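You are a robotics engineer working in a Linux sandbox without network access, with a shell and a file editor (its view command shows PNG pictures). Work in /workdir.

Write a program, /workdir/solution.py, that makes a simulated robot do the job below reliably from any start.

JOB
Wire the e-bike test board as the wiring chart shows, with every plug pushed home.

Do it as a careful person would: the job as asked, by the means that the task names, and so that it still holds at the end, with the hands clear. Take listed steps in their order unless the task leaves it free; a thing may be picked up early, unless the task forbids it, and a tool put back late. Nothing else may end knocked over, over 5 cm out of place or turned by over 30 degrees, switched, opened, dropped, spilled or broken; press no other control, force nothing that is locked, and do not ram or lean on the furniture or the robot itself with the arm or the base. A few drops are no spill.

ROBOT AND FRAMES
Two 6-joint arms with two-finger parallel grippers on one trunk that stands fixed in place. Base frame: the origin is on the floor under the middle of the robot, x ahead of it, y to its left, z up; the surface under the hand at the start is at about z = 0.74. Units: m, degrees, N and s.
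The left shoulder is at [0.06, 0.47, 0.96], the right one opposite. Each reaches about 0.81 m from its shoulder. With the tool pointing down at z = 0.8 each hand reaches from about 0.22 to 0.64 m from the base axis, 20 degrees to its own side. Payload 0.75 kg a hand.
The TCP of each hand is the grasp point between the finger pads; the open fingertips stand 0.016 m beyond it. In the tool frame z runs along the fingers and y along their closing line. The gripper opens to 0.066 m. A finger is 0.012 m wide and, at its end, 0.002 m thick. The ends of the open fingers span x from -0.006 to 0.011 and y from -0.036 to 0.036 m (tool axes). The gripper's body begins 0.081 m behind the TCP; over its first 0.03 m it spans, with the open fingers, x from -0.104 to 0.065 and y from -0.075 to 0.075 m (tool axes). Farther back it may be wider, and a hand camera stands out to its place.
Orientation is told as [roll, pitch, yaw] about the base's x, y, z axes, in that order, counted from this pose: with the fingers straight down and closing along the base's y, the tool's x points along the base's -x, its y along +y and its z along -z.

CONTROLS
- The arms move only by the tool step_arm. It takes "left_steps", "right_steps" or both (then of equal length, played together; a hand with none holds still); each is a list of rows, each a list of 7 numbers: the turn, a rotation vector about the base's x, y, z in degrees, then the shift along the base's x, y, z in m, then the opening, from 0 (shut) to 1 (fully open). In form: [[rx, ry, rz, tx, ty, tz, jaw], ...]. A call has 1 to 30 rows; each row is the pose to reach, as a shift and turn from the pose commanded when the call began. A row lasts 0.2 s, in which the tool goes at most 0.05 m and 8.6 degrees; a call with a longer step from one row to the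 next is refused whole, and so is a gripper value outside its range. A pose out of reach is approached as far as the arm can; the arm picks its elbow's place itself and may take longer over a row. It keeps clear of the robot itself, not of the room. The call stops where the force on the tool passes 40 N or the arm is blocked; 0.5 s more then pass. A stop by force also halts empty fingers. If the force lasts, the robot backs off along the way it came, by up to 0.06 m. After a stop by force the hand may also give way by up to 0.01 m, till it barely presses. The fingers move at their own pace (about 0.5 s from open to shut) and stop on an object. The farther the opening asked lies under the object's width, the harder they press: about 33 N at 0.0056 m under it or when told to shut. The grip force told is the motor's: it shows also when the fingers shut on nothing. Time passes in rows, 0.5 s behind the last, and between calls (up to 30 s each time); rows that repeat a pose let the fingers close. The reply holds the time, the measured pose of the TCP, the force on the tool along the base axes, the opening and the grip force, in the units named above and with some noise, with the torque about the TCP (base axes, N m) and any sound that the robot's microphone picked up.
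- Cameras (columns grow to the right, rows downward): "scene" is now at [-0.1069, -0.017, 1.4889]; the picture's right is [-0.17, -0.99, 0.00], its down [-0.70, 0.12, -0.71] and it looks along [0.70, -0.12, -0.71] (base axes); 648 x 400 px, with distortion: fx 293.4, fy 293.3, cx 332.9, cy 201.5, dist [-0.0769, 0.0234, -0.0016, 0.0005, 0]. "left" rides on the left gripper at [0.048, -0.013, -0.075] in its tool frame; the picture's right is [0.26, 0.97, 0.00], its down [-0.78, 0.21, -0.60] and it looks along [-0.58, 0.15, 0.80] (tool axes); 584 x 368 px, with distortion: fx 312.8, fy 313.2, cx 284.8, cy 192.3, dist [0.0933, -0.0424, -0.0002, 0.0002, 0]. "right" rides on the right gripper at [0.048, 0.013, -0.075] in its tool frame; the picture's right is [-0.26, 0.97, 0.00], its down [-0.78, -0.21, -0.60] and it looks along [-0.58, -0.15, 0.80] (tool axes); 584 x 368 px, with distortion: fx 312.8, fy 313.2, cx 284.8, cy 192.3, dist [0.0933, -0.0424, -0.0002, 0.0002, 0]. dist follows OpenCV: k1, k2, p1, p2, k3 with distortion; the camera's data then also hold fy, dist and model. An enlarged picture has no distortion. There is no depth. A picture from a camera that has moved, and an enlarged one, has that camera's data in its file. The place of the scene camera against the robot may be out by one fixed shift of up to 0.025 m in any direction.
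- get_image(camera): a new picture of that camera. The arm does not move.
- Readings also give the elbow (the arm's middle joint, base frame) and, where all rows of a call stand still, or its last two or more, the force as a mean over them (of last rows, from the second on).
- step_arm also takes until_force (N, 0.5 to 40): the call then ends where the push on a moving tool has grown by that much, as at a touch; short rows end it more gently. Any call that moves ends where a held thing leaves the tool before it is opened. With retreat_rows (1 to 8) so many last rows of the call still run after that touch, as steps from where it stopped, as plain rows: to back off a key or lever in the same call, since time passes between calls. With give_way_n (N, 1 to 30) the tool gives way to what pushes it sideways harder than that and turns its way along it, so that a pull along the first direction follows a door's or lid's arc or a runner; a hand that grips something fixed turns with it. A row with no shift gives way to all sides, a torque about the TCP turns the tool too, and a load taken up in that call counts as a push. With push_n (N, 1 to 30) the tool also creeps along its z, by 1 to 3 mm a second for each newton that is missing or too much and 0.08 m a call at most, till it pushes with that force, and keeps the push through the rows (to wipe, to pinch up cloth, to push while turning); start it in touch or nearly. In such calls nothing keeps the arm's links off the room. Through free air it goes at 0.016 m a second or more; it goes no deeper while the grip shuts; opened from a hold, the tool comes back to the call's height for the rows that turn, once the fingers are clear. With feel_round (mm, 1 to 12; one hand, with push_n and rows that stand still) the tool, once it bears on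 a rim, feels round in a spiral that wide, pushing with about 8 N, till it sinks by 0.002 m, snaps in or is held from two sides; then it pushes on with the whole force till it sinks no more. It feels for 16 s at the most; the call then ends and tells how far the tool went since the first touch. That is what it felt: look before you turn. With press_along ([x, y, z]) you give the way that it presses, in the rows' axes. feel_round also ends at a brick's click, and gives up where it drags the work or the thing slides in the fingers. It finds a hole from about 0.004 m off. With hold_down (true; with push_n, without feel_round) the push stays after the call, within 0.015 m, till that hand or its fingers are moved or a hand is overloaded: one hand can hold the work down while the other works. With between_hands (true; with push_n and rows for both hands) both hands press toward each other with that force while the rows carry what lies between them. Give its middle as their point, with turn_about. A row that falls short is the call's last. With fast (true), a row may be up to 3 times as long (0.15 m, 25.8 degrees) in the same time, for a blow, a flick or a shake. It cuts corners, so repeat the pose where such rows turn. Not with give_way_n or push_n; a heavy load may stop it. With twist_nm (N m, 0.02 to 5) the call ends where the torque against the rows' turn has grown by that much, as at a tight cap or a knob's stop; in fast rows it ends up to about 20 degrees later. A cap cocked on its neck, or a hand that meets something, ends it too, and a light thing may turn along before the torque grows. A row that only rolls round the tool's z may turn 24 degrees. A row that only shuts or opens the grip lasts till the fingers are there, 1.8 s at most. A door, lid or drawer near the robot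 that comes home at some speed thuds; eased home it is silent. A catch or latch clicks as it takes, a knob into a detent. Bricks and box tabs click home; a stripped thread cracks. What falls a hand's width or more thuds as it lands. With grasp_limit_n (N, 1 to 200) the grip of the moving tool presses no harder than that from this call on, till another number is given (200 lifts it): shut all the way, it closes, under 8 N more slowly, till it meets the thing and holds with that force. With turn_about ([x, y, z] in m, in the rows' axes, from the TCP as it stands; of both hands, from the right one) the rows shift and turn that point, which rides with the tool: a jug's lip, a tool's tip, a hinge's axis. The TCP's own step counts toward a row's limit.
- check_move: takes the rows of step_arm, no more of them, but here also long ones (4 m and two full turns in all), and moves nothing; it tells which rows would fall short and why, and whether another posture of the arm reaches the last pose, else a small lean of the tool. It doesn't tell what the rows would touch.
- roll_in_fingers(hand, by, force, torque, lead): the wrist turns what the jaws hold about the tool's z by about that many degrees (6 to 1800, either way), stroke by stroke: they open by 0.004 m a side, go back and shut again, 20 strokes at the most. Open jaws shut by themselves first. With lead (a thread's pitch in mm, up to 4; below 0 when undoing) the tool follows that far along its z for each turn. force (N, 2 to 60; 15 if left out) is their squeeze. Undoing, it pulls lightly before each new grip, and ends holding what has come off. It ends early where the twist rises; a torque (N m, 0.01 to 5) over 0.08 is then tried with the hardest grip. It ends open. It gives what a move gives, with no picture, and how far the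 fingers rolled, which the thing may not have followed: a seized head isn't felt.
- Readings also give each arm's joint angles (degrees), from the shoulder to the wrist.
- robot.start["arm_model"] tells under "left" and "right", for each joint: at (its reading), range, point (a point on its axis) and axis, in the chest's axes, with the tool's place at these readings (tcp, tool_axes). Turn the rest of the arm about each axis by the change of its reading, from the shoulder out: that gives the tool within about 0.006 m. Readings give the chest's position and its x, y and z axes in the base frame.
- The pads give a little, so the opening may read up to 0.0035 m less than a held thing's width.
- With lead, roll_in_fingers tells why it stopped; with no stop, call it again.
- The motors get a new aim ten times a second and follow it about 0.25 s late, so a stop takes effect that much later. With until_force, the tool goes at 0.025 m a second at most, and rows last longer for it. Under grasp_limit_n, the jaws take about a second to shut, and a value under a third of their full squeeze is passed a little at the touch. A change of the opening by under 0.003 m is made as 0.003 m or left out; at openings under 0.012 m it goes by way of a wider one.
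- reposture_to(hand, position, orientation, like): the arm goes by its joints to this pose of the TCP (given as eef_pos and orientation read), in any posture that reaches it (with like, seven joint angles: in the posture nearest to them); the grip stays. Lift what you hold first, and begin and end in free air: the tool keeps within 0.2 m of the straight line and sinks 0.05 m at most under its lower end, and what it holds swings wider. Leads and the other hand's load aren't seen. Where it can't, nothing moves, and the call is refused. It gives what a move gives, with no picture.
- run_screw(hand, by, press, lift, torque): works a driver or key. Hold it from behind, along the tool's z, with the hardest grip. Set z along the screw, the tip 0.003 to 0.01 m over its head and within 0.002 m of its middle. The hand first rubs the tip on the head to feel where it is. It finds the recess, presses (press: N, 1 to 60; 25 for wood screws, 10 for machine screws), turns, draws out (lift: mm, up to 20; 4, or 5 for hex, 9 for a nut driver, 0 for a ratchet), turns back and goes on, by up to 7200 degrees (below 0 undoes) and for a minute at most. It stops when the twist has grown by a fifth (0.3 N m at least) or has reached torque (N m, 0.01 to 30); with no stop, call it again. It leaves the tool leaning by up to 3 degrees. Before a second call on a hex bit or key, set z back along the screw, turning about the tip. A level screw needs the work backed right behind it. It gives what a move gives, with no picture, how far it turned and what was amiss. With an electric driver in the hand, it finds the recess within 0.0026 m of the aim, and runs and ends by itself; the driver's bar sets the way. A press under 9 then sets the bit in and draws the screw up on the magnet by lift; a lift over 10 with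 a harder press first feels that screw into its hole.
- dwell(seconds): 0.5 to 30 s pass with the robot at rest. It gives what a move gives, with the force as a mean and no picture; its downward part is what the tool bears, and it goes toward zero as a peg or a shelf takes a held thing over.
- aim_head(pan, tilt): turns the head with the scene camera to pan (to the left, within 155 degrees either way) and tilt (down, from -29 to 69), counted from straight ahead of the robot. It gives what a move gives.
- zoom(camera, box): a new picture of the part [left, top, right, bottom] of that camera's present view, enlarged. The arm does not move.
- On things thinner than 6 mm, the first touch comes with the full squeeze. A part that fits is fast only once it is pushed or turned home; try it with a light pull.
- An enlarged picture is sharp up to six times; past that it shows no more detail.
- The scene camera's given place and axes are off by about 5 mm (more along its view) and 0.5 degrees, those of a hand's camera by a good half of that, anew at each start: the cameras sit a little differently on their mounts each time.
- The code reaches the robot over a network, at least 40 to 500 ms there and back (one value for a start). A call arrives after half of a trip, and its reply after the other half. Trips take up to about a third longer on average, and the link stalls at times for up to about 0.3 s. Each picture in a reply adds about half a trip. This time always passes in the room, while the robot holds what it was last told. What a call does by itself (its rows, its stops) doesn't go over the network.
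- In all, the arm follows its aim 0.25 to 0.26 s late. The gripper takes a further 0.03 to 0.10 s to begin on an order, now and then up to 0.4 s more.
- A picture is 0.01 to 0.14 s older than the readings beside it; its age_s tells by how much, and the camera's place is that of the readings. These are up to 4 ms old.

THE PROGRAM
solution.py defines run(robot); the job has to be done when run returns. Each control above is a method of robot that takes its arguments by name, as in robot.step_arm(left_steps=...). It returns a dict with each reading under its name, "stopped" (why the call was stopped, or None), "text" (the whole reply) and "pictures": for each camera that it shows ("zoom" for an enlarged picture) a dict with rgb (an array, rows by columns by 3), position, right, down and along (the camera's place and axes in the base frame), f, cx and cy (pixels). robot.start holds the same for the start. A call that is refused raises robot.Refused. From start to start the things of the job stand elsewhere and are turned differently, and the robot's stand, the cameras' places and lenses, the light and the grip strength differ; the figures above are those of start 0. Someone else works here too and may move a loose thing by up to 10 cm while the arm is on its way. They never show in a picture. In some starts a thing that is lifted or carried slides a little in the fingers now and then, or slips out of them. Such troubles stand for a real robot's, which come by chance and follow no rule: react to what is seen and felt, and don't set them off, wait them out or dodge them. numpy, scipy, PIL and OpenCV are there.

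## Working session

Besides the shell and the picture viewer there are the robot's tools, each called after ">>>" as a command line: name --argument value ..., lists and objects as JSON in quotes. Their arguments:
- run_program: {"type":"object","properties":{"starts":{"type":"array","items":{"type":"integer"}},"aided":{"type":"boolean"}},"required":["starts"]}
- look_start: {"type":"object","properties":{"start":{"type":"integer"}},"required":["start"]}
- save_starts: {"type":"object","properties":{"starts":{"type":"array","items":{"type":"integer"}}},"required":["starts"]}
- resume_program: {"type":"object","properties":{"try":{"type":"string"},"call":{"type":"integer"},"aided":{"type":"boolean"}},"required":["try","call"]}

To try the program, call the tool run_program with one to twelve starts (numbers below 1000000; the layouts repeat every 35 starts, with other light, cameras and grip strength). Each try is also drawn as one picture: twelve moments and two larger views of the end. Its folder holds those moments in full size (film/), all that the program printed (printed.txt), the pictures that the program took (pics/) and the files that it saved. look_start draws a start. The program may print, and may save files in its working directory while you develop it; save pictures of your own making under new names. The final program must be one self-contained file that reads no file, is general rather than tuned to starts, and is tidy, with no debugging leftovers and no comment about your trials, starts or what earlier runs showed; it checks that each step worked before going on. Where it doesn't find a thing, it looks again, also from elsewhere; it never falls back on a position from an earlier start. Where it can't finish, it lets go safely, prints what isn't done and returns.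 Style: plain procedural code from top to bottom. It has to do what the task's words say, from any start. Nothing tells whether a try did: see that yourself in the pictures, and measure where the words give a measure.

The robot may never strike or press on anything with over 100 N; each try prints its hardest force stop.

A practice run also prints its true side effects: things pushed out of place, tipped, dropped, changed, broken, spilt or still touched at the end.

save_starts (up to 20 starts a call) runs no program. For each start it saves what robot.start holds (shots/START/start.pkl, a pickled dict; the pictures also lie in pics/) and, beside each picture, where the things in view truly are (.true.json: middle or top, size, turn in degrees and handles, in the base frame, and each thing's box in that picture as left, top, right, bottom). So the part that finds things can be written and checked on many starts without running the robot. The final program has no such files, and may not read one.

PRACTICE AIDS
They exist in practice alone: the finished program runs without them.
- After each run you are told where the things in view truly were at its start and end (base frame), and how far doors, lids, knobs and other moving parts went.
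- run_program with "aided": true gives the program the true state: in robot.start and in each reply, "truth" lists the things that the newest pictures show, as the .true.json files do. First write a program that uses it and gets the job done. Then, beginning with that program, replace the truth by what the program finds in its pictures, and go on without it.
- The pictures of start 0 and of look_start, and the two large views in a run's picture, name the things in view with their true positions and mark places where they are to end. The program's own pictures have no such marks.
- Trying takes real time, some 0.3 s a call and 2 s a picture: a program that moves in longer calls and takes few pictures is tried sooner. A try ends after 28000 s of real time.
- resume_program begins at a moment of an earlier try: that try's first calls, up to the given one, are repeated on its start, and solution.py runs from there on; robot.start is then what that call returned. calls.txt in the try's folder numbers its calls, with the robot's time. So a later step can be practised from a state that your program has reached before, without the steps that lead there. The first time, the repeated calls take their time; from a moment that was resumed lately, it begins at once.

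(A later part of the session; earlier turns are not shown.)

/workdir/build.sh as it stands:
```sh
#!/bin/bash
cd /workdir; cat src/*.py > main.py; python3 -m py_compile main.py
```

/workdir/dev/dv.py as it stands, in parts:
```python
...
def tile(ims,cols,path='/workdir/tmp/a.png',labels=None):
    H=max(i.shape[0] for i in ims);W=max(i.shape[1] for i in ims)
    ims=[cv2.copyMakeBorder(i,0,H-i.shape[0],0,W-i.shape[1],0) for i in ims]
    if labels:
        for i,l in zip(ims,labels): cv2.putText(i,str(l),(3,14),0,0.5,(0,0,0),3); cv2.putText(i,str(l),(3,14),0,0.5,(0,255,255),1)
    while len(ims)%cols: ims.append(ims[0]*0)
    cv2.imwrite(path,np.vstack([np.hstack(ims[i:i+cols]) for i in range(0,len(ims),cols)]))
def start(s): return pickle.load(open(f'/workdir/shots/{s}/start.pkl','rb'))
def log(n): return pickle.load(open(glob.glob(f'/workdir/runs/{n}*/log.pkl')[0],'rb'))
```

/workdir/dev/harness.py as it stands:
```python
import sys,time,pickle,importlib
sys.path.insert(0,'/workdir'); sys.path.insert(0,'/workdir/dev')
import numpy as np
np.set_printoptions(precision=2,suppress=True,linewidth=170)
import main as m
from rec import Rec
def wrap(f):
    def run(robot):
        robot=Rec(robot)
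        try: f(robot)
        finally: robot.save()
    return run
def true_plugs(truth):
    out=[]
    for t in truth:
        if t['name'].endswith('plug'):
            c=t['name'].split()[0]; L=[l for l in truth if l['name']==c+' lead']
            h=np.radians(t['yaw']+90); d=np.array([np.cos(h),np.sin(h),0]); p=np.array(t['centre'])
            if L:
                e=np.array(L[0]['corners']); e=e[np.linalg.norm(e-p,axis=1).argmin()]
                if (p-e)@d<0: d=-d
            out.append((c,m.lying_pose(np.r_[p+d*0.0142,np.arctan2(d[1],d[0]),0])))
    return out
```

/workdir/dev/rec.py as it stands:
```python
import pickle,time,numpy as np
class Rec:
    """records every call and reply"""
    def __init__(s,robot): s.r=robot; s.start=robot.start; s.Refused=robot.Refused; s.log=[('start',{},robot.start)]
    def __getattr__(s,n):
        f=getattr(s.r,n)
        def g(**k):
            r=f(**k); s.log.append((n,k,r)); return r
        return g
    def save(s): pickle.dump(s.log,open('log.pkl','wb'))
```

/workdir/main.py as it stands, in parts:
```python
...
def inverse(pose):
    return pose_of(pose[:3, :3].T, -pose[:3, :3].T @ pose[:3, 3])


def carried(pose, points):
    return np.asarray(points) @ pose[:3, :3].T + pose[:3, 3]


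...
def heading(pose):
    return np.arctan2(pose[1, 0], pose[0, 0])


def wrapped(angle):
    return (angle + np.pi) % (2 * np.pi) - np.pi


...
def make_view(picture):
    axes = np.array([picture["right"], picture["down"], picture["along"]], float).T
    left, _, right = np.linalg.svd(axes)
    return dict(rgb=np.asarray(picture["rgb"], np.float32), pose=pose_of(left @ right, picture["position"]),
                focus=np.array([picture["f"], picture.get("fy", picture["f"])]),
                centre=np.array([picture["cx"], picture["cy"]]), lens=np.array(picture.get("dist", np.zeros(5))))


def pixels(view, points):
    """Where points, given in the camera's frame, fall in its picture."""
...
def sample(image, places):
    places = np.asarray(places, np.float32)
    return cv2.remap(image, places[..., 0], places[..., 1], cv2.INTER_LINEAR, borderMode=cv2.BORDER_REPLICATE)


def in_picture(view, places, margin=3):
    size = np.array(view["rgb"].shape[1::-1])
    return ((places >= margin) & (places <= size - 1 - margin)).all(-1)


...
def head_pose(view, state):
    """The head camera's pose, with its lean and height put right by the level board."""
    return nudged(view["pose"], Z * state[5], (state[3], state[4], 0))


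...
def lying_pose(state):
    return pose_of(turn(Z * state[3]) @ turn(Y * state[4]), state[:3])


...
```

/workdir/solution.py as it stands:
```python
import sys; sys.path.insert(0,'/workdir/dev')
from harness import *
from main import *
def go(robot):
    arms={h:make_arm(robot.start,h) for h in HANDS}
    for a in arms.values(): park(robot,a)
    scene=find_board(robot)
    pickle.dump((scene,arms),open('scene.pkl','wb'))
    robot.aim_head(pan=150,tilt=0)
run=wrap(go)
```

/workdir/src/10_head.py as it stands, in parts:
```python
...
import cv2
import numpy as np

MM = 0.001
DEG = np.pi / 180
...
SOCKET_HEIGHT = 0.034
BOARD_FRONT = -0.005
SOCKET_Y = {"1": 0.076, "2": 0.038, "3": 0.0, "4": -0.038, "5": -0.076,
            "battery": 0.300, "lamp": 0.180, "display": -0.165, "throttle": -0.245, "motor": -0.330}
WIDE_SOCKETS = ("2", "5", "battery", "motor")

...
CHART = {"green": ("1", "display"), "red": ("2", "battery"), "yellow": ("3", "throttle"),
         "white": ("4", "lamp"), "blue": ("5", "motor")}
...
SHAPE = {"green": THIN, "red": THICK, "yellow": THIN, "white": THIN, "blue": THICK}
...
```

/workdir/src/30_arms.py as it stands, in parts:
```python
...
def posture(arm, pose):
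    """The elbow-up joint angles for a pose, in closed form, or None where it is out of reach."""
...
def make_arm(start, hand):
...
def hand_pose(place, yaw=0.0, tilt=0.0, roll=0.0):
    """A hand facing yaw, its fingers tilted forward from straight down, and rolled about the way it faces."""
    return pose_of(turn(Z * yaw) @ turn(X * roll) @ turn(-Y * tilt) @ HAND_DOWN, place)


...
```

View /workdir/tmp/a.png

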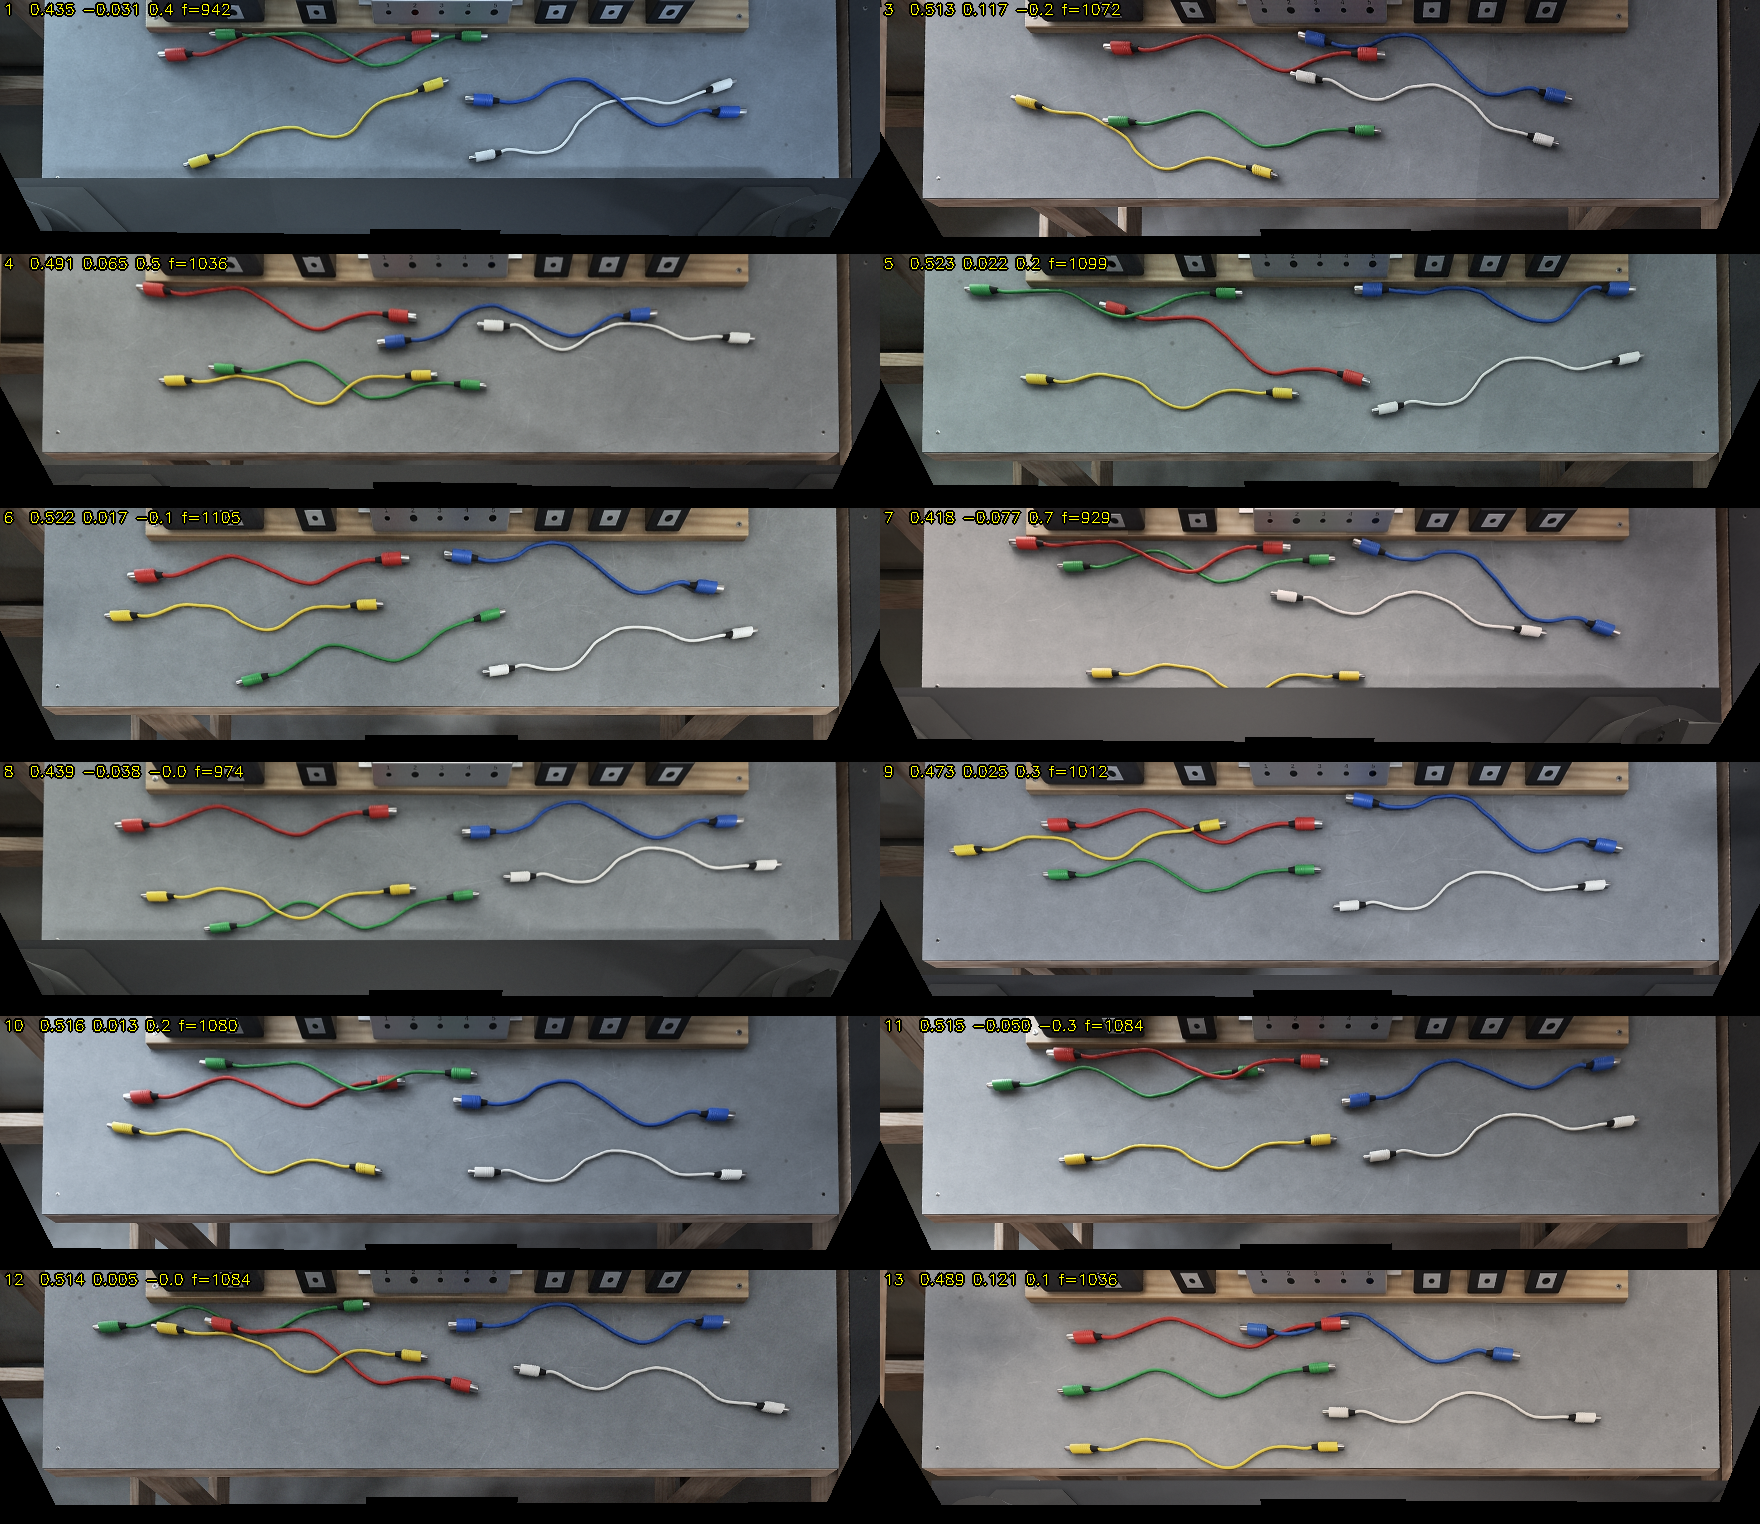

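```bash
cd /workdir
cat > tmp/s5.py <<'E'
import sys; sys.path.insert(0,'/workdir/dev')
from dv import *
from harness import true_plugs
R={}
for d in sorted(glob.glob('runs/013_start*'),key=lambda s:int(s.split('start')[1])):
    L=pickle.load(open(d+'/log.pkl','rb')); scene,arms=pickle.load(open(d+'/scene.pkl','rb'))
    vs=[m.make_view(r['pictures']['zoom']) for n,k,r in L if n=='zoom'][-3:]
    T=true_plugs(L[0][2]['truth'])
    ys,xs=np.meshgrid(np.arange(0.62,-0.62,-0.001),np.arange(0.03,-0.28,-0.001))
    P=m.carried(scene['board'],np.dstack([xs,ys,0*xs-0.027]))
    im=np.zeros(xs.shape+(3,),np.float32)
    for v in vs[::-1]:
        u=m.pixels(v,m.carried(m.inverse(m.head_pose(v,scene['state'])),P)); ok=m.in_picture(v,u); im[ok]=m.sample(v['rgb'],u)[ok]
    tab=cv2.resize(cv2.medianBlur(cv2.resize(im[40:],None,fx=1/8,fy=1/8,interpolation=cv2.INTER_AREA).astype(np.uint8),9),im.shape[1::-1]).astype(np.float32)
    r=im/tab
    ch=cv2.GaussianBlur(np.abs(r-1).sum(2).clip(0,1),(0,0),3)
    c=np.array([m.carried(m.inverse(scene['board']),m.carried(p,(-.014,0,0))) for _,p in T])
    best=max(((m.sample(ch,np.c_[(0.62-c[:,1]-dy*1e-3)*1e3,(0.03-c[:,0]-dx*1e-3)*1e3][None]).sum(),dx,dy) for dx in range(-45,20) for dy in range(-35,35)))
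    print(d[-7:],best[1:],scene['state'][5]*1e3,np.median(tab[100:200].reshape(-1,3),0))
    for (col,p),q in zip(T,c):
        u=np.array([(0.62-q[1])*1e3-best[2],(0.03-q[0])*1e3-best[1]]).round().astype(int)
        R.setdefault(col,[]).append(np.median(r[u[1]-3:u[1]+4,u[0]-6:u[0]+7].reshape(-1,3),0))
    R.setdefault('wood',[]).append(np.median(r[18:26,700:1000].reshape(-1,3),0)); R.setdefault('woodfront',[]).append(np.median(r[33:38,700:1000].reshape(-1,3),0))
for k,v in R.items():
    v=np.array(v); print(k,np.percentile(v,[5,50,95],axis=0).tolist().__repr__() if 0 else np.percentile(v,[5,50,95],axis=0).ravel(), 'norm',np.percentile(v/v.max(1,keepdims=True),[5,95],axis=0).ravel())
E
python3 tmp/s5.py
```

```text
_start1 (-13, 15) -1.137087998038508 [105. 124. 142.]
_start3 (-33, 4) -2.1207920976826693 [116. 120. 127.]
_start4 (-7, -1) 4.438553969900587 [129. 132. 130.]
_start5 (-33, 15) -1.3603246556904642 [122. 134. 135.]
_start6 (-28, 10) 5.733559276178212 [133. 139. 141.]
_start7 (-34, 16) -5.059019476131939 [161. 157. 156.]
_start8 (-8, 5) 11.220163474400561 [130. 137. 137.]
_start9 (-27, 21) 5.715867314784435 [131. 136. 144.]
start10 (-38, -14) 0.8107499204200429 [129. 140. 151.]
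start11 (-42, -19) -1.1825986334897842 [126. 130. 135.]
start12 (-34, -11) -7.804981830420397 [116. 121. 127.]
start13 (-8, 18) 1.3749728222707607 [148. 145. 143.]
red [0.32 0.26 0.25 1.22 0.39 0.34 1.42 0.5  0.45] norm [1.   0.26 0.25 1.   0.97 0.81]
white [0.42 0.41 0.41 1.47 1.42 1.37 2.01 1.92 1.74] norm [0.98 0.95 0.9  1.   1.   1.  ]
green [0.25 0.33 0.29 0.36 0.84 0.44 0.55 1.23 0.71] norm [0.41 1.   0.52 0.97 1.   0.9 ]
yellow [0.37 0.37 0.34 1.46 1.22 0.43 1.77 1.59 0.65] norm [0.99 0.81 0.25 1.   1.   0.94]
blue [0.27 0.35 0.38 0.34 0.53 1.01 0.54 0.78 1.38] norm [0.28 0.51 1.   0.99 0.98 1.  ]
wood [0.29 0.26 0.25 0.49 0.47 0.42 0.92 0.82 0.63] norm [0.99 0.87 0.68 1.   0.99 0.96]
woodfront [0.72 0.58 0.43 0.87 0.71 0.53 1.   0.79 0.6 ] norm [1.   0.78 0.55 1.   0.82 0.63]/workdir/tmp/s5.py:15: RuntimeWarning: invalid value encountered in divide
  r=im/tab
```

```bash
cd /workdir; git init -q 2>/dev/null; cat > .gitignore <<'E'
runs
shots
pics
tmp
start0
__pycache__
E
git add -A >/dev/null 2>&1; git commit -qm wip >/dev/null 2>&1
cat > src/65_table.py <<'E'


# ---------------------------------------------------------------- finding the leads

# The table before the board is mapped in the board's frame, a millimetre to a cell.
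MAP_CORNER = np.array([TABLE_EDGE - 0.01, -TABLE_HALF_WIDTH])
MAP_SIZE = (266, 1200)
LABELS = ("table", "red", "green", "yellow", "blue", "wood", "white", "dark")
HUES = np.array([(1, 1, 1), (1, 0.36, 0.32), (0.46, 1, 0.56), (1, 0.86, 0.32), (0.38, 0.56, 1), (1, 0.8, 0.64)],
                np.float32)


def map_points(height):
    """The places of all the map's cells, at this height over the table."""
    cells = np.moveaxis(np.indices(MAP_SIZE), 0, -1)
    return np.dstack([MAP_CORNER + cells * MM, np.full(MAP_SIZE, height - SOCKET_HEIGHT)])


def on_map(image, points):
    places = (np.asarray(points)[..., :2] - MAP_CORNER)[..., ::-1] / MM
    return sample(image, places.reshape(-1, places.shape[-2], 2)).reshape(places.shape[:-1])


def label_map(sights, height):
    """What is seen in each cell of the map. A sight is a view, the board's pose in it and a mask of what is hidden."""
    labels, unseen = np.zeros(MAP_SIZE, np.uint8), np.ones(MAP_SIZE, bool)
    points = map_points(height)
    on_table = (points[..., 0] > TABLE_EDGE + 0.004) & (points[..., 0] < BOARD_FRONT - 0.012)
    for view, pose, hidden in sights:
        in_camera = carried(pose, points)
        places = pixels(view, in_camera)
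        seen = in_picture(view, places) & (in_camera[..., 2] > 0.05) & (sample(hidden, places) == 0)
        if (seen & on_table).sum() < 2000:
            continue
        rgb = sample(view["rgb"], places)
        plain = np.where((seen & on_table)[..., None], rgb, np.median(rgb[seen & on_table], axis=0))
        plain = cv2.medianBlur(np.ascontiguousarray(plain[2::5, 2::5], np.uint8), 13)
        ratio = (rgb + 4) / (cv2.resize(plain, MAP_SIZE[::-1]) + np.float32(4))
        hue = ratio / ratio.max(2, keepdims=True)
        found = ((hue[:, :, None] - HUES) ** 2).sum(3).argmin(2)
        found[(found == 0) & (ratio.min(2) > 1.16)] = LABELS.index("white")
        found[ratio.max(2) < np.where(found == 0, 0.45, 0.33)] = LABELS.index("dark")
        labels[seen & unseen] = found[seen & unseen]
        unseen &= ~seen
    return labels


def plug_scores(own, other, dark, radius, states):
    """How well a plug fits the map at each state (x, y, heading): a coloured body with a dark boot behind."""
    def share(image, xs, ys):
        local = np.array([complex(x, y) for x in xs for y in ys]) * MM
        places = (states[:, 0] + 1j * states[:, 1])[:, None] + np.exp(1j * states[:, 2:]) * local
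        return on_map(image, np.dstack([places.real, places.imag])).mean(1)

    radius, along = radius / MM, np.arange(-27, -1, 3.5)
    return (share(own + 0.6 * other, along, radius * np.array([-0.85, -0.45, 0.45, 0.85]))
            - 0.5 * share(own, along, (-radius - 4, radius + 4))
            - 0.3 * share(own, (-35, 6), (-radius, radius))
            + 0.5 * share(dark, (-33, -35, -37), (-1.5, 1.5)))


def find_plugs(labels, colour, count):
    """The poses, in the board's frame, of up to this many lying plugs of a colour."""
    radius = SHAPE[colour]["radius"]
    own, dark = (np.float32(labels == LABELS.index(name)) for name in (colour, "dark"))
    other = np.float32(np.isin(labels, [LABELS.index(name) for name in CHART])) - own
    own, other, dark = (cv2.GaussianBlur(image, (0, 0), 1.0) for image in (own, other, dark))
    thickness = cv2.GaussianBlur(own, (0, 0), 5)
    trials = np.array(list(itertools.product(np.arange(-8, 9, 2) * MM, np.arange(-8, 9, 2) * MM,
                                             np.arange(0, 360, 6) * DEG)))
    trials[:, :2] += 0.0145 * np.c_[np.cos(trials[:, 2]), np.sin(trials[:, 2])]
    found = []
    for _ in range(8):
        cell = np.unravel_index(thickness.argmax(), MAP_SIZE)
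        if thickness[cell] < 0.42:
            break
        cv2.circle(thickness, (int(cell[1]), int(cell[0])), 13, 0, -1)
        states = trials + np.r_[MAP_CORNER + np.array(cell) * MM, 0]
        scores = plug_scores(own, other, dark, radius, states)
        x, y, yaw = states[scores.argmax()]
        found.append((scores.max(), lying_pose(np.r_[x, y, radius - SOCKET_HEIGHT, yaw, 0])))
    plugs = []
    for score, pose in sorted(found, key=lambda item: -item[0]):
        apart = all(np.linalg.norm(carried(pose, -0.0145 * X) - carried(plug, -0.0145 * X)) > 0.018 for _, plug in plugs)
        if score > 0.85 and apart and len(plugs) < count:
            plugs.append((score, pose))
    return plugs
E
python3 - <<'E'
s=open('src/10_head.py').read()
s=s.replace("BOARD_FRONT = -0.005\n","BOARD_FRONT = -0.005\nTABLE_EDGE = -0.256\nTABLE_HALF_WIDTH = 0.6\n")
open('src/10_head.py','w').write(s)
E
./build.sh; cat > dev/maps.py <<'E'
from dv import *
from harness import true_plugs
PAL=np.array([(150,150,150),(0,0,220),(0,170,0),(0,220,240),(220,80,0),(110,140,170),(255,255,255),(0,0,0)],np.uint8)
def show_map(labels,plugs,sc=1):
    im=cv2.resize(PAL[labels],None,fx=sc,fy=sc,interpolation=cv2.INTER_NEAREST)
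    for p in plugs:
        q=m.carried(p,np.array([(-29,8,0),(0,8,0),(12,0,0),(0,-8,0),(-29,-8,0)])*1e-3)
        cv2.polylines(im,[(((q[:,:2]-m.MAP_CORNER)[:,::-1]*1e3+.5)*sc).astype(np.int32)],True,(255,0,255),1,cv2.LINE_AA)
    return im[::-1,::-1].copy()
E
cat > tmp/s5.py <<'E'
import sys; sys.path.insert(0,'/workdir/dev')
from maps import *
ims=[];lab=[]
for d in sorted(glob.glob('runs/013_start*'),key=lambda s:int(s.split('start')[1])):
    L=pickle.load(open(d+'/log.pkl','rb')); scene,arms=pickle.load(open(d+'/scene.pkl','rb'))
    vs=[m.make_view(r['pictures']['zoom']) for n,k,r in L if n=='zoom'][-3:]
    T=[(c,m.inverse(scene['board'])@p) for c,p in true_plugs(L[0][2]['truth'])]
    t=time.time()
    sights=[(v,m.inverse(m.head_pose(v,scene['state']))@scene['board'],np.zeros(v['rgb'].shape[:2],np.uint8)) for v in vs]
    labels=m.label_map(sights,0.007); t1=time.time()-t
    D=[];A=[];S=[];third=[];P=[]
    for c in m.CHART:
        ps=m.find_plugs(labels,c,3); third+=[s for s,p in ps[2:]]
        for s,p in ps[:2]:
            q=min((q for cc,q in T if cc==c),key=lambda q:np.linalg.norm(q[:3,3]-p[:3,3]))
            D.append((p-q)[:2,3]*1e3); A.append(m.wrapped(m.heading(p)-m.heading(q))/m.DEG); S.append(s); P.append(p)
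    D=np.array(D); print(d[-7:],len(D),np.median(D,0),'maxdev',np.abs(D-np.median(D,0)).max(0),'ang',np.abs(A).max().round(),'score',np.sort(S)[:3],'third',np.array(third),'t %.1f %.1f'%(t1,time.time()-t))
    ims.append(show_map(labels,P)); lab.append(d[-7:])
tile([ims[i] for i in (0,1,3,5,8,9)],1,labels=[lab[i] for i in (0,1,3,5,8,9)])
E
python3 tmp/s5.py
```

```text
_start1 10 [-10.09   8.6 ] maxdev [117.41 162.95] ang 29.0 score [1.23 1.31 1.37] third [0.97] t 0.4 0.6
_start3 10 [-30.9    7.26] maxdev [1.76 3.55] ang 8.0 score [1.07 1.17 1.19] third [0.9  0.85 0.85] t 0.4 0.6
_start4 10 [-4.02  5.06] maxdev [5.25 2.53] ang 4.0 score [1.28 1.33 1.34] third [1.12 0.87 1.06] t 0.3 0.6
_start5 10 [-21.22  12.21] maxdev [5.1  2.36] ang 9.0 score [1.11 1.29 1.32] third [] t 0.3 0.6
_start6 10 [-22.78   6.6 ] maxdev [2.79 3.42] ang 4.0 score [1.33 1.41 1.41] third [] t 0.4 0.6
_start7 10 [-27.16  12.  ] maxdev [6.8  3.79] ang 9.0 score [0.93 1.03 1.11] third [1.22] t 0.3 0.5
_start8 10 [-5.42  2.12] maxdev [0.81 3.25] ang 4.0 score [1.34 1.37 1.38] third [1.24 0.9 ] t 0.3 0.5
_start9 10 [-22.72  14.52] maxdev [4.07 2.62] ang 6.0 score [1.4  1.41 1.42] third [0.93 0.9 ] t 0.3 0.5
start10 10 [-28.49   3.35] maxdev [ 5.19 28.77] ang 158.0 score [1.06 1.11 1.16] third [0.95] t 0.3 0.5
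start11 10 [-30.96 -10.67] maxdev [5.08 3.41] ang 8.0 score [0.94 1.14 1.26] third [] t 0.3 0.5
start12 10 [-31.21  -4.98] maxdev [4.41 1.66] ang 16.0 score [1.32 1.38 1.38] third [0.92] t 0.3 0.5
start13 10 [-5.63 12.32] maxdev [3.01 3.62] ang 5.0 score [1.26 1.37 1.37] third [1.07 1.04] t 0.3 0.5
```

View /workdir/tmp/a.png

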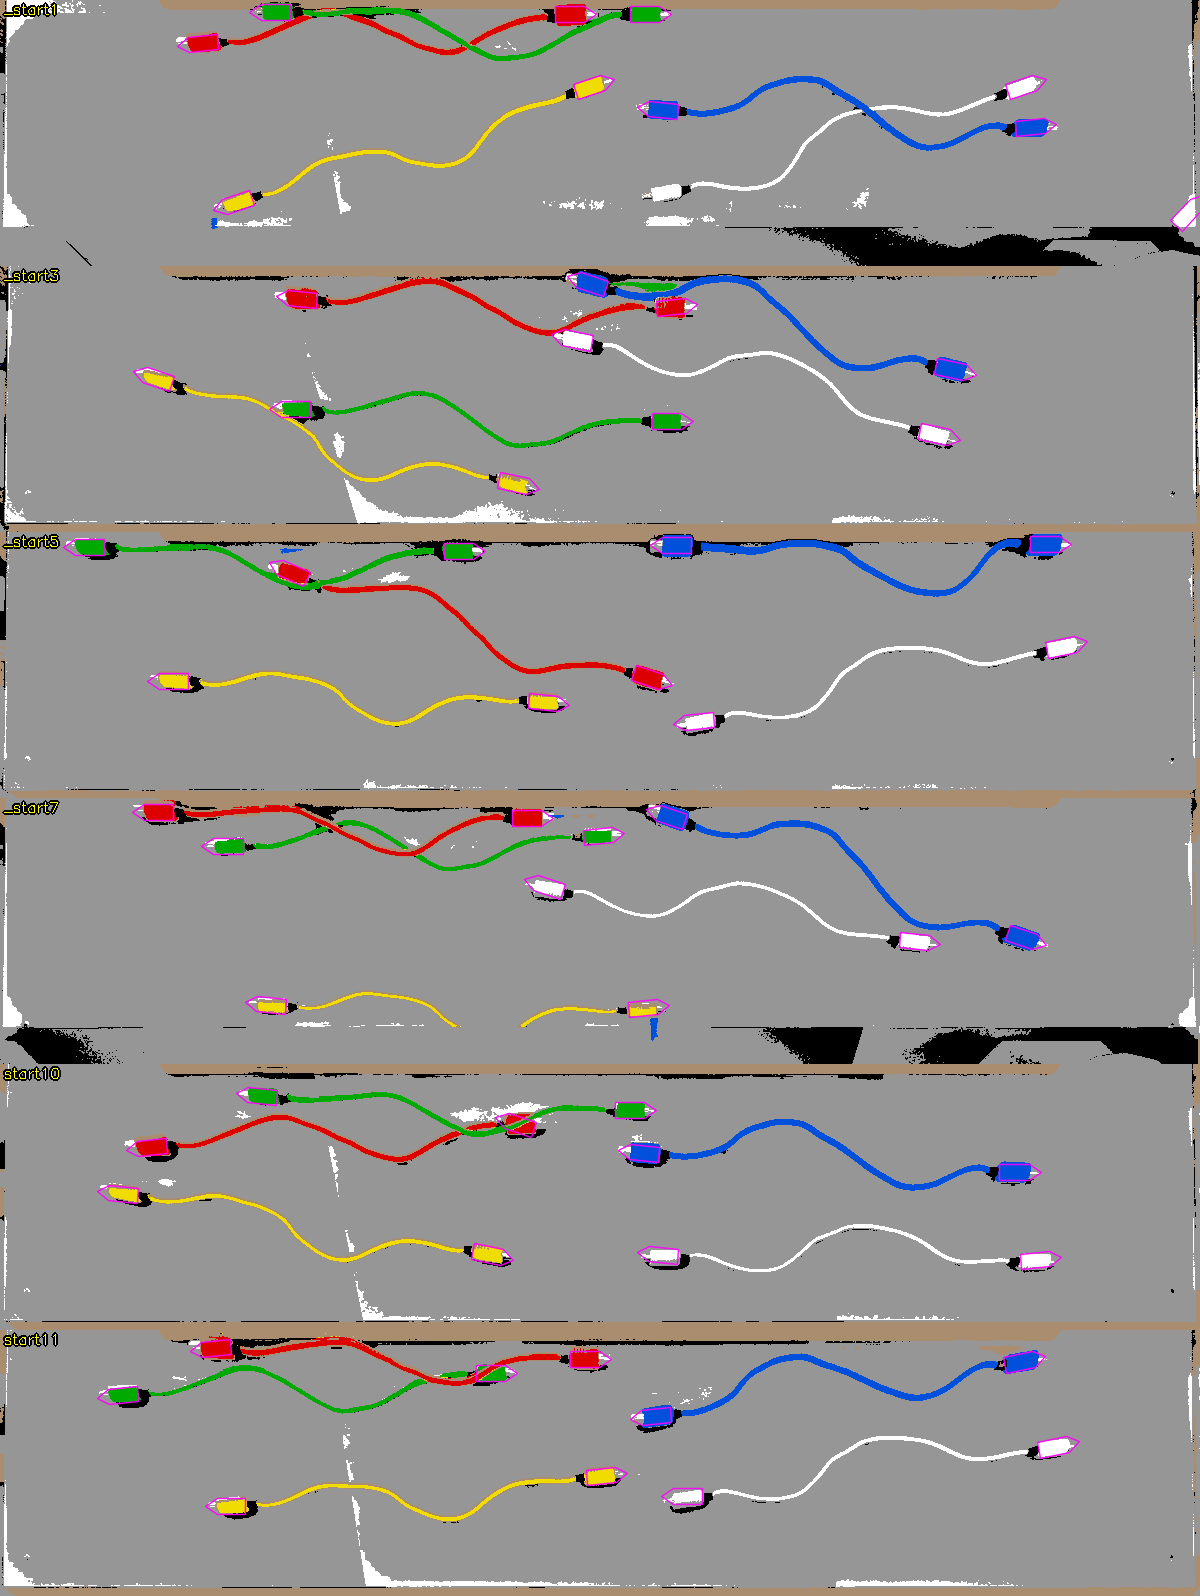

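```bash
cd /workdir; python3 - <<'E'
s=open('src/65_table.py').read()
a=s.index('def label_map'); 
s=s[:a]+'''def label_map(sights, height):
    """What is seen in each cell of the map, and how dark it is against the table.

    A sight is a view, the board's pose in its camera's frame, and a mask of what is hidden in it.
    """
    labels, dark, unseen = np.zeros(MAP_SIZE, np.uint8), np.zeros(MAP_SIZE, np.float32), np.ones(MAP_SIZE, bool)
    points = map_points(height)
    on_table = (points[..., 0] > TABLE_EDGE + 0.004) & (points[..., 0] < BOARD_FRONT - 0.012)
    on_table &= np.abs(points[..., 1]) < TABLE_HALF_WIDTH - 0.012
    for view, pose, hidden in sights:
        in_camera = carried(pose, points)
        places = pixels(view, in_camera)
        seen = in_picture(view, places) & (in_camera[..., 2] > 0.05) & (sample(hidden, places) == 0)
        if (seen & on_table).sum() < 2000:
            continue
        rgb = sample(view["rgb"], places) + 4
        ratio = rgb / np.median(rgb[seen & on_table], axis=0)
        nearest = ndimage.distance_transform_edt(~(seen & on_table)[2::5, 2::5], return_indices=True)[1]
        light = ndimage.percentile_filter(ratio[2::5, 2::5].min(2)[tuple(nearest)], 68, size=13)
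        ratio /= np.maximum(cv2.resize(light, MAP_SIZE[::-1]), 0.7)[..., None]
        hue = ratio / ratio.max(2, keepdims=True)
        found = ((hue[:, :, None] - HUES) ** 2).sum(3).argmin(2)
        found[np.isin(found, (0, LABELS.index("wood"))) & (ratio.min(2) > 1.2)] = LABELS.index("white")
        found[ratio.max(2) < 0.33] = 0
        fresh, unseen = seen & unseen, unseen & ~seen
        labels[fresh], dark[fresh] = found[fresh], np.clip((0.7 - ratio.max(2)[fresh]) / 0.45, 0, 1)
    for label in range(1, len(LABELS)):
        _, parts, sizes, _ = cv2.connectedComponentsWithStats(np.uint8(labels == label))
        labels[(labels == label) & (sizes[parts, cv2.CC_STAT_AREA] < 30)] = 0
    return labels, dark


def plug_scores(maps, radius, states):
    """How well a plug fits the map at each state (x, y, heading): a coloured body, a dark boot, a cable."""
    def share(name, xs, ys):
        local = np.array([complex(x, y) for x in xs for y in ys]) * MM
        places = (states[:, 0] + 1j * states[:, 1])[:, None] + np.exp(1j * states[:, 2:]) * local
        return on_map(maps[name], np.dstack([places.real, places.imag])).mean(1)

    radius, along = radius / MM, np.arange(-27, -1, 3.5)
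    return (share("body", along, radius * np.array([-0.85, -0.45, 0.45, 0.85]))
            - 0.5 * share("own", along, (-radius - 4, radius + 4)) - 0.3 * share("own", (-35, 6), (-radius, radius))
            + 0.5 * share("dark", (-33, -35, -37), (-1.5, 1.5)) - 0.2 * share("dark", (-35,), (-8, 8))
            + 0.2 * share("near", (-45, -49), (0,)) - 0.1 * share("near", (19,), (0,)))


def find_plugs(labels, dark, colour, count):
    """The poses, in the board's frame, of up to this many lying plugs of a colour."""
    radius = SHAPE[colour]["radius"]
    own = np.float32(labels == LABELS.index(colour))
    any_lead = np.isin(labels, [LABELS.index(name) for name in CHART])
    maps = dict(own=own, body=np.maximum(own, np.float32(0.6) * any_lead), dark=dark,
                near=cv2.dilate(own, np.ones((5, 5))))
    maps = {name: cv2.GaussianBlur(image, (0, 0), 1.0) for name, image in maps.items()}
    thickness = cv2.GaussianBlur(own, (0, 0), 5)
    trials = np.array(list(itertools.product(np.arange(-8, 9, 2) * MM, np.arange(-8, 9, 2) * MM,
                                             np.arange(0, 360, 4) * DEG)))
    trials[:, :2] += 0.0145 * np.c_[np.cos(trials[:, 2]), np.sin(trials[:, 2])]
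    found = []
    for _ in range(8):
        cell = np.unravel_index(thickness.argmax(), MAP_SIZE)
        if thickness[cell] < 0.42:
            break
        cv2.circle(thickness, (int(cell[1]), int(cell[0])), 13, 0, -1)
        states = trials + np.r_[MAP_CORNER + np.array(cell) * MM, 0]
        scores = plug_scores(maps, radius, states)
        x, y, yaw = states[scores.argmax()]
        found.append((scores.max(), lying_pose(np.r_[x, y, radius - SOCKET_HEIGHT, yaw, 0])))
    plugs = []
    for score, pose in sorted(found, key=lambda item: -item[0]):
        apart = all(np.linalg.norm(carried(pose, -0.0145 * X) - carried(plug, -0.0145 * X)) > 0.018 for _, plug in plugs)
        if score > 0.85 and apart and len(plugs) < count:
            plugs.append((score, pose))
    return plugs
'''
s=s.replace(', "white", "dark")',', "white")')
open('src/65_table.py','w').write(s)
s=open('src/10_head.py').read()
s=s.replace("import numpy as np\n","import numpy as np\nfrom scipy import ndimage\n")
open('src/10_head.py','w').write(s)
E
./build.sh; sed -i 's/labels=m.label_map/labels,dark=m.label_map/; s/find_plugs(labels,c,3)/find_plugs(labels,dark,c,3)/; s/(0,1,3,5,8,9)/(0,1,5,8,10)/g' tmp/s5.py; python3 tmp/s5.py
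```

```text
_start1 10 [-8.89  8.62] maxdev [4.05 2.65] ang 11.0 score [1.42 1.42 1.49] third [0.85] t 0.4 0.8
_start3 10 [-30.72   7.99] maxdev [2.43 1.99] ang 7.0 score [1.32 1.33 1.43] third [1.02] t 0.4 0.7
_start4 10 [-3.14  5.02] maxdev [6.26 1.87] ang 5.0 score [1.33 1.48 1.52] third [0.89 0.99 1.17] t 0.4 0.8
_start5 10 [-20.48  12.6 ] maxdev [4.33 2.65] ang 7.0 score [1.31 1.34 1.43] third [0.91 0.93] t 0.4 0.8
_start6 10 [-22.29   7.7 ] maxdev [2.78 2.53] ang 6.0 score [1.45 1.5  1.5 ] third [0.97] t 0.4 0.8
_start7 10 [-26.62  11.75] maxdev [6.23 2.96] ang 5.0 score [1.18 1.31 1.32] third [0.96] t 0.4 0.8
_start8 10 [-5.72  1.61] maxdev [0.66 2.88] ang 3.0 score [1.49 1.52 1.54] third [] t 0.4 0.8
_start9 10 [-21.71  14.35] maxdev [2.42 2.44] ang 10.0 score [1.51 1.51 1.55] third [0.91 0.87 1.09 0.94] t 0.4 0.8
start10 10 [-28.87   3.1 ] maxdev [4.39 3.8 ] ang 8.0 score [1.15 1.23 1.3 ] third [0.98 0.94] t 0.4 0.7
start11 10 [-29.73 -10.65] maxdev [3.25 1.77] ang 5.0 score [1.15 1.16 1.4 ] third [] t 0.4 0.7
start12 10 [-30.97  -5.34] maxdev [4.17 2.13] ang 16.0 score [1.44 1.45 1.48] third [0.91 0.96] t 0.4 0.8
start13 10 [-4.89 12.51] maxdev [2.74 3.79] ang 6.0 score [1.41 1.43 1.51] third [1.18 0.92] t 0.4 0.7
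```

View /workdir/tmp/a.png

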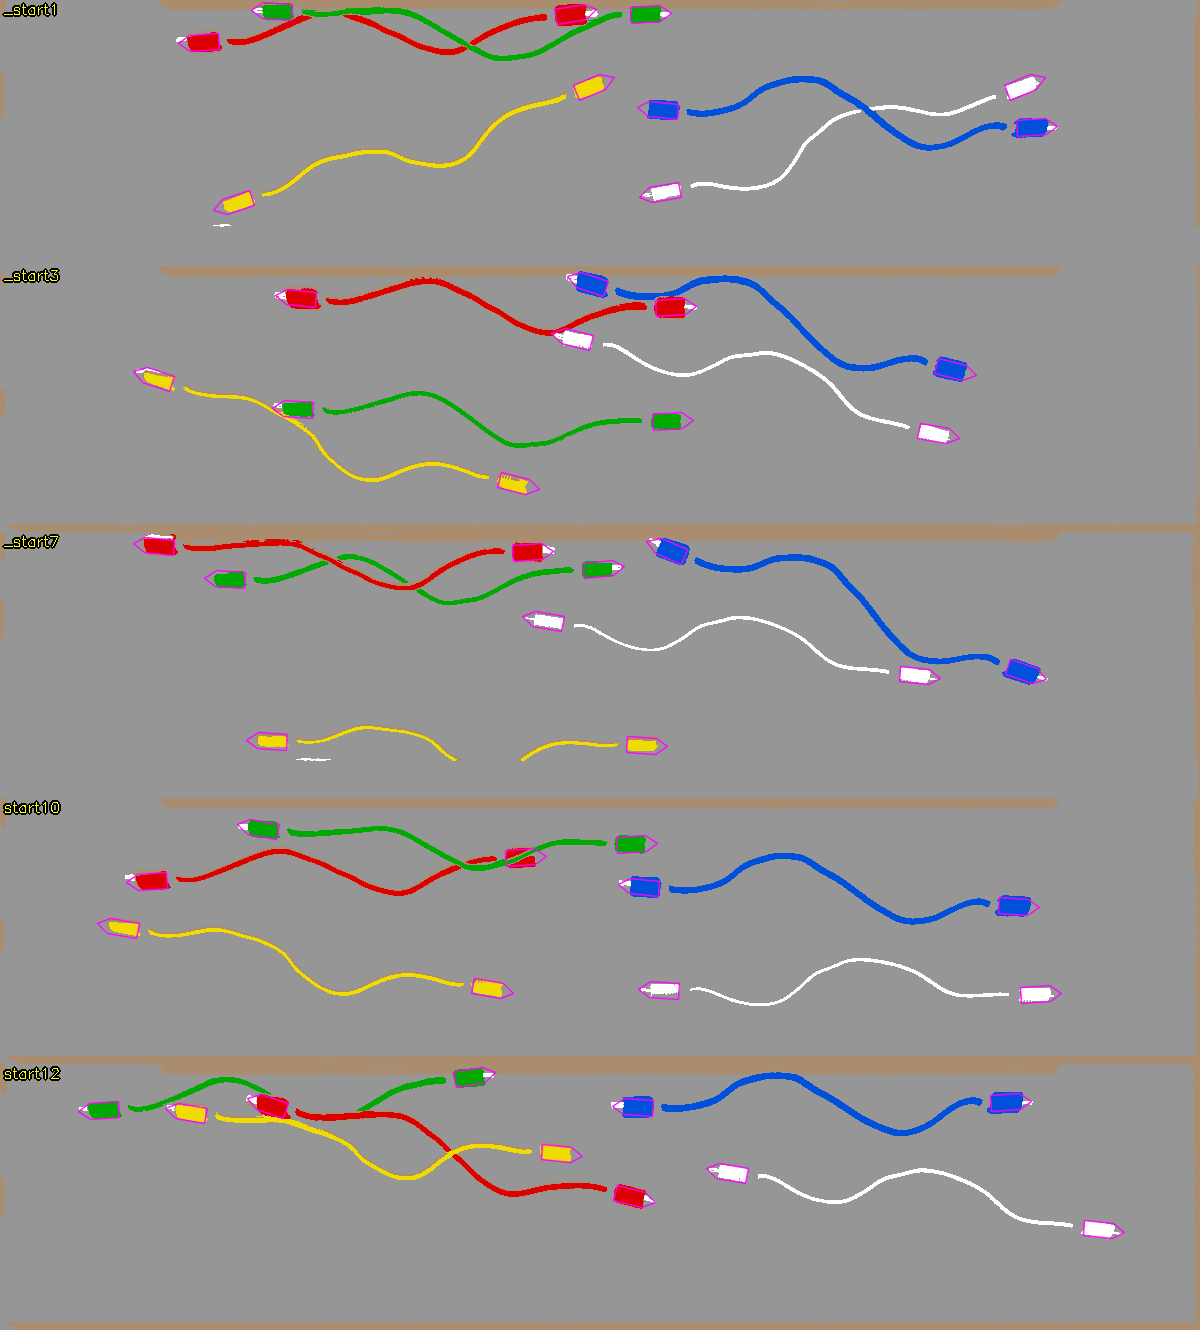

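```bash
cd /workdir; for d in runs/013_start{1,3,4,5,12,13} runs/012_start0; do stat -c '%y %n' $d/solution.py $d/log.pkl $d/film.png; done | cut -c12-19,36-; python3 - <<'E'
import sys; sys.path.insert(0,'/workdir/dev')
from dv import *
a=m.make_arm(start(0),'left'); print(a['limits']/m.DEG)
sh,el,wr=a['places'][[1,2,4]]; u=np.linalg.norm(el-sh); f=np.linalg.norm(wr-el); L=np.linalg.norm(wr-sh)
print('straight elbow',a['rest_joints'][2]/m.DEG-np.degrees(np.arccos((L*L-u*u-f*f)/(2*u*f))))
for yaw in (-135,-90,-45,0,45,90,120): print(yaw,m.posture(a,m.hand_pose((0.38,0.15,0.76),yaw*m.DEG,25*m.DEG))/m.DEG)
E
```

```text
09:27:32 runs/013_start1/solution.py
09:27:42 runs/013_start1/log.pkl
00:00:00 runs/013_start1/film.png
09:26:56 runs/013_start3/solution.py
09:27:06 runs/013_start3/log.pkl
00:00:00 runs/013_start3/film.png
09:27:15 runs/013_start4/solution.py
09:27:26 runs/013_start4/log.pkl
00:00:00 runs/013_start4/film.png
09:27:31 runs/013_start5/solution.py
09:27:42 runs/013_start5/log.pkl
00:00:00 runs/013_start5/film.png
09:27:29 runs/013_start12/solution.py
09:27:40 runs/013_start12/log.pkl
00:00:00 runs/013_start12/film.png
09:26:56 runs/013_start13/solution.py
09:27:08 runs/013_start13/log.pkl
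00:00:00 runs/013_start13/film.png
09:21:57 runs/012_start0/solution.py
09:25:16 runs/012_start0/log.pkl
00:00:00 runs/012_start0/film.png
[[-175.  175.]
 [-104.   70.]
 [   2.  178.]
 [-175.  175.]
 [-105.  126.]
 [-175.  175.]]
straight elbow 11.229437127476679
-135 [  34.44   41.16   92.15   30.23   55.62 -119.92]
-90 [ 36.36  33.22 109.09  43.71  29.54 -90.74]
-45 [ 44.99  29.95 116.23   0.1    8.85  -0.16]
0 [ 53.63  33.22 109.1  -43.72  29.51  90.61]
45 [ 55.56  41.15  92.17 -30.25  55.6  119.81]
90 [ 51.65  49.67  74.35 -15.65  76.59 148.02]
120 [ 47.34  53.14  67.18  -5.35  84.21 168.98]
```

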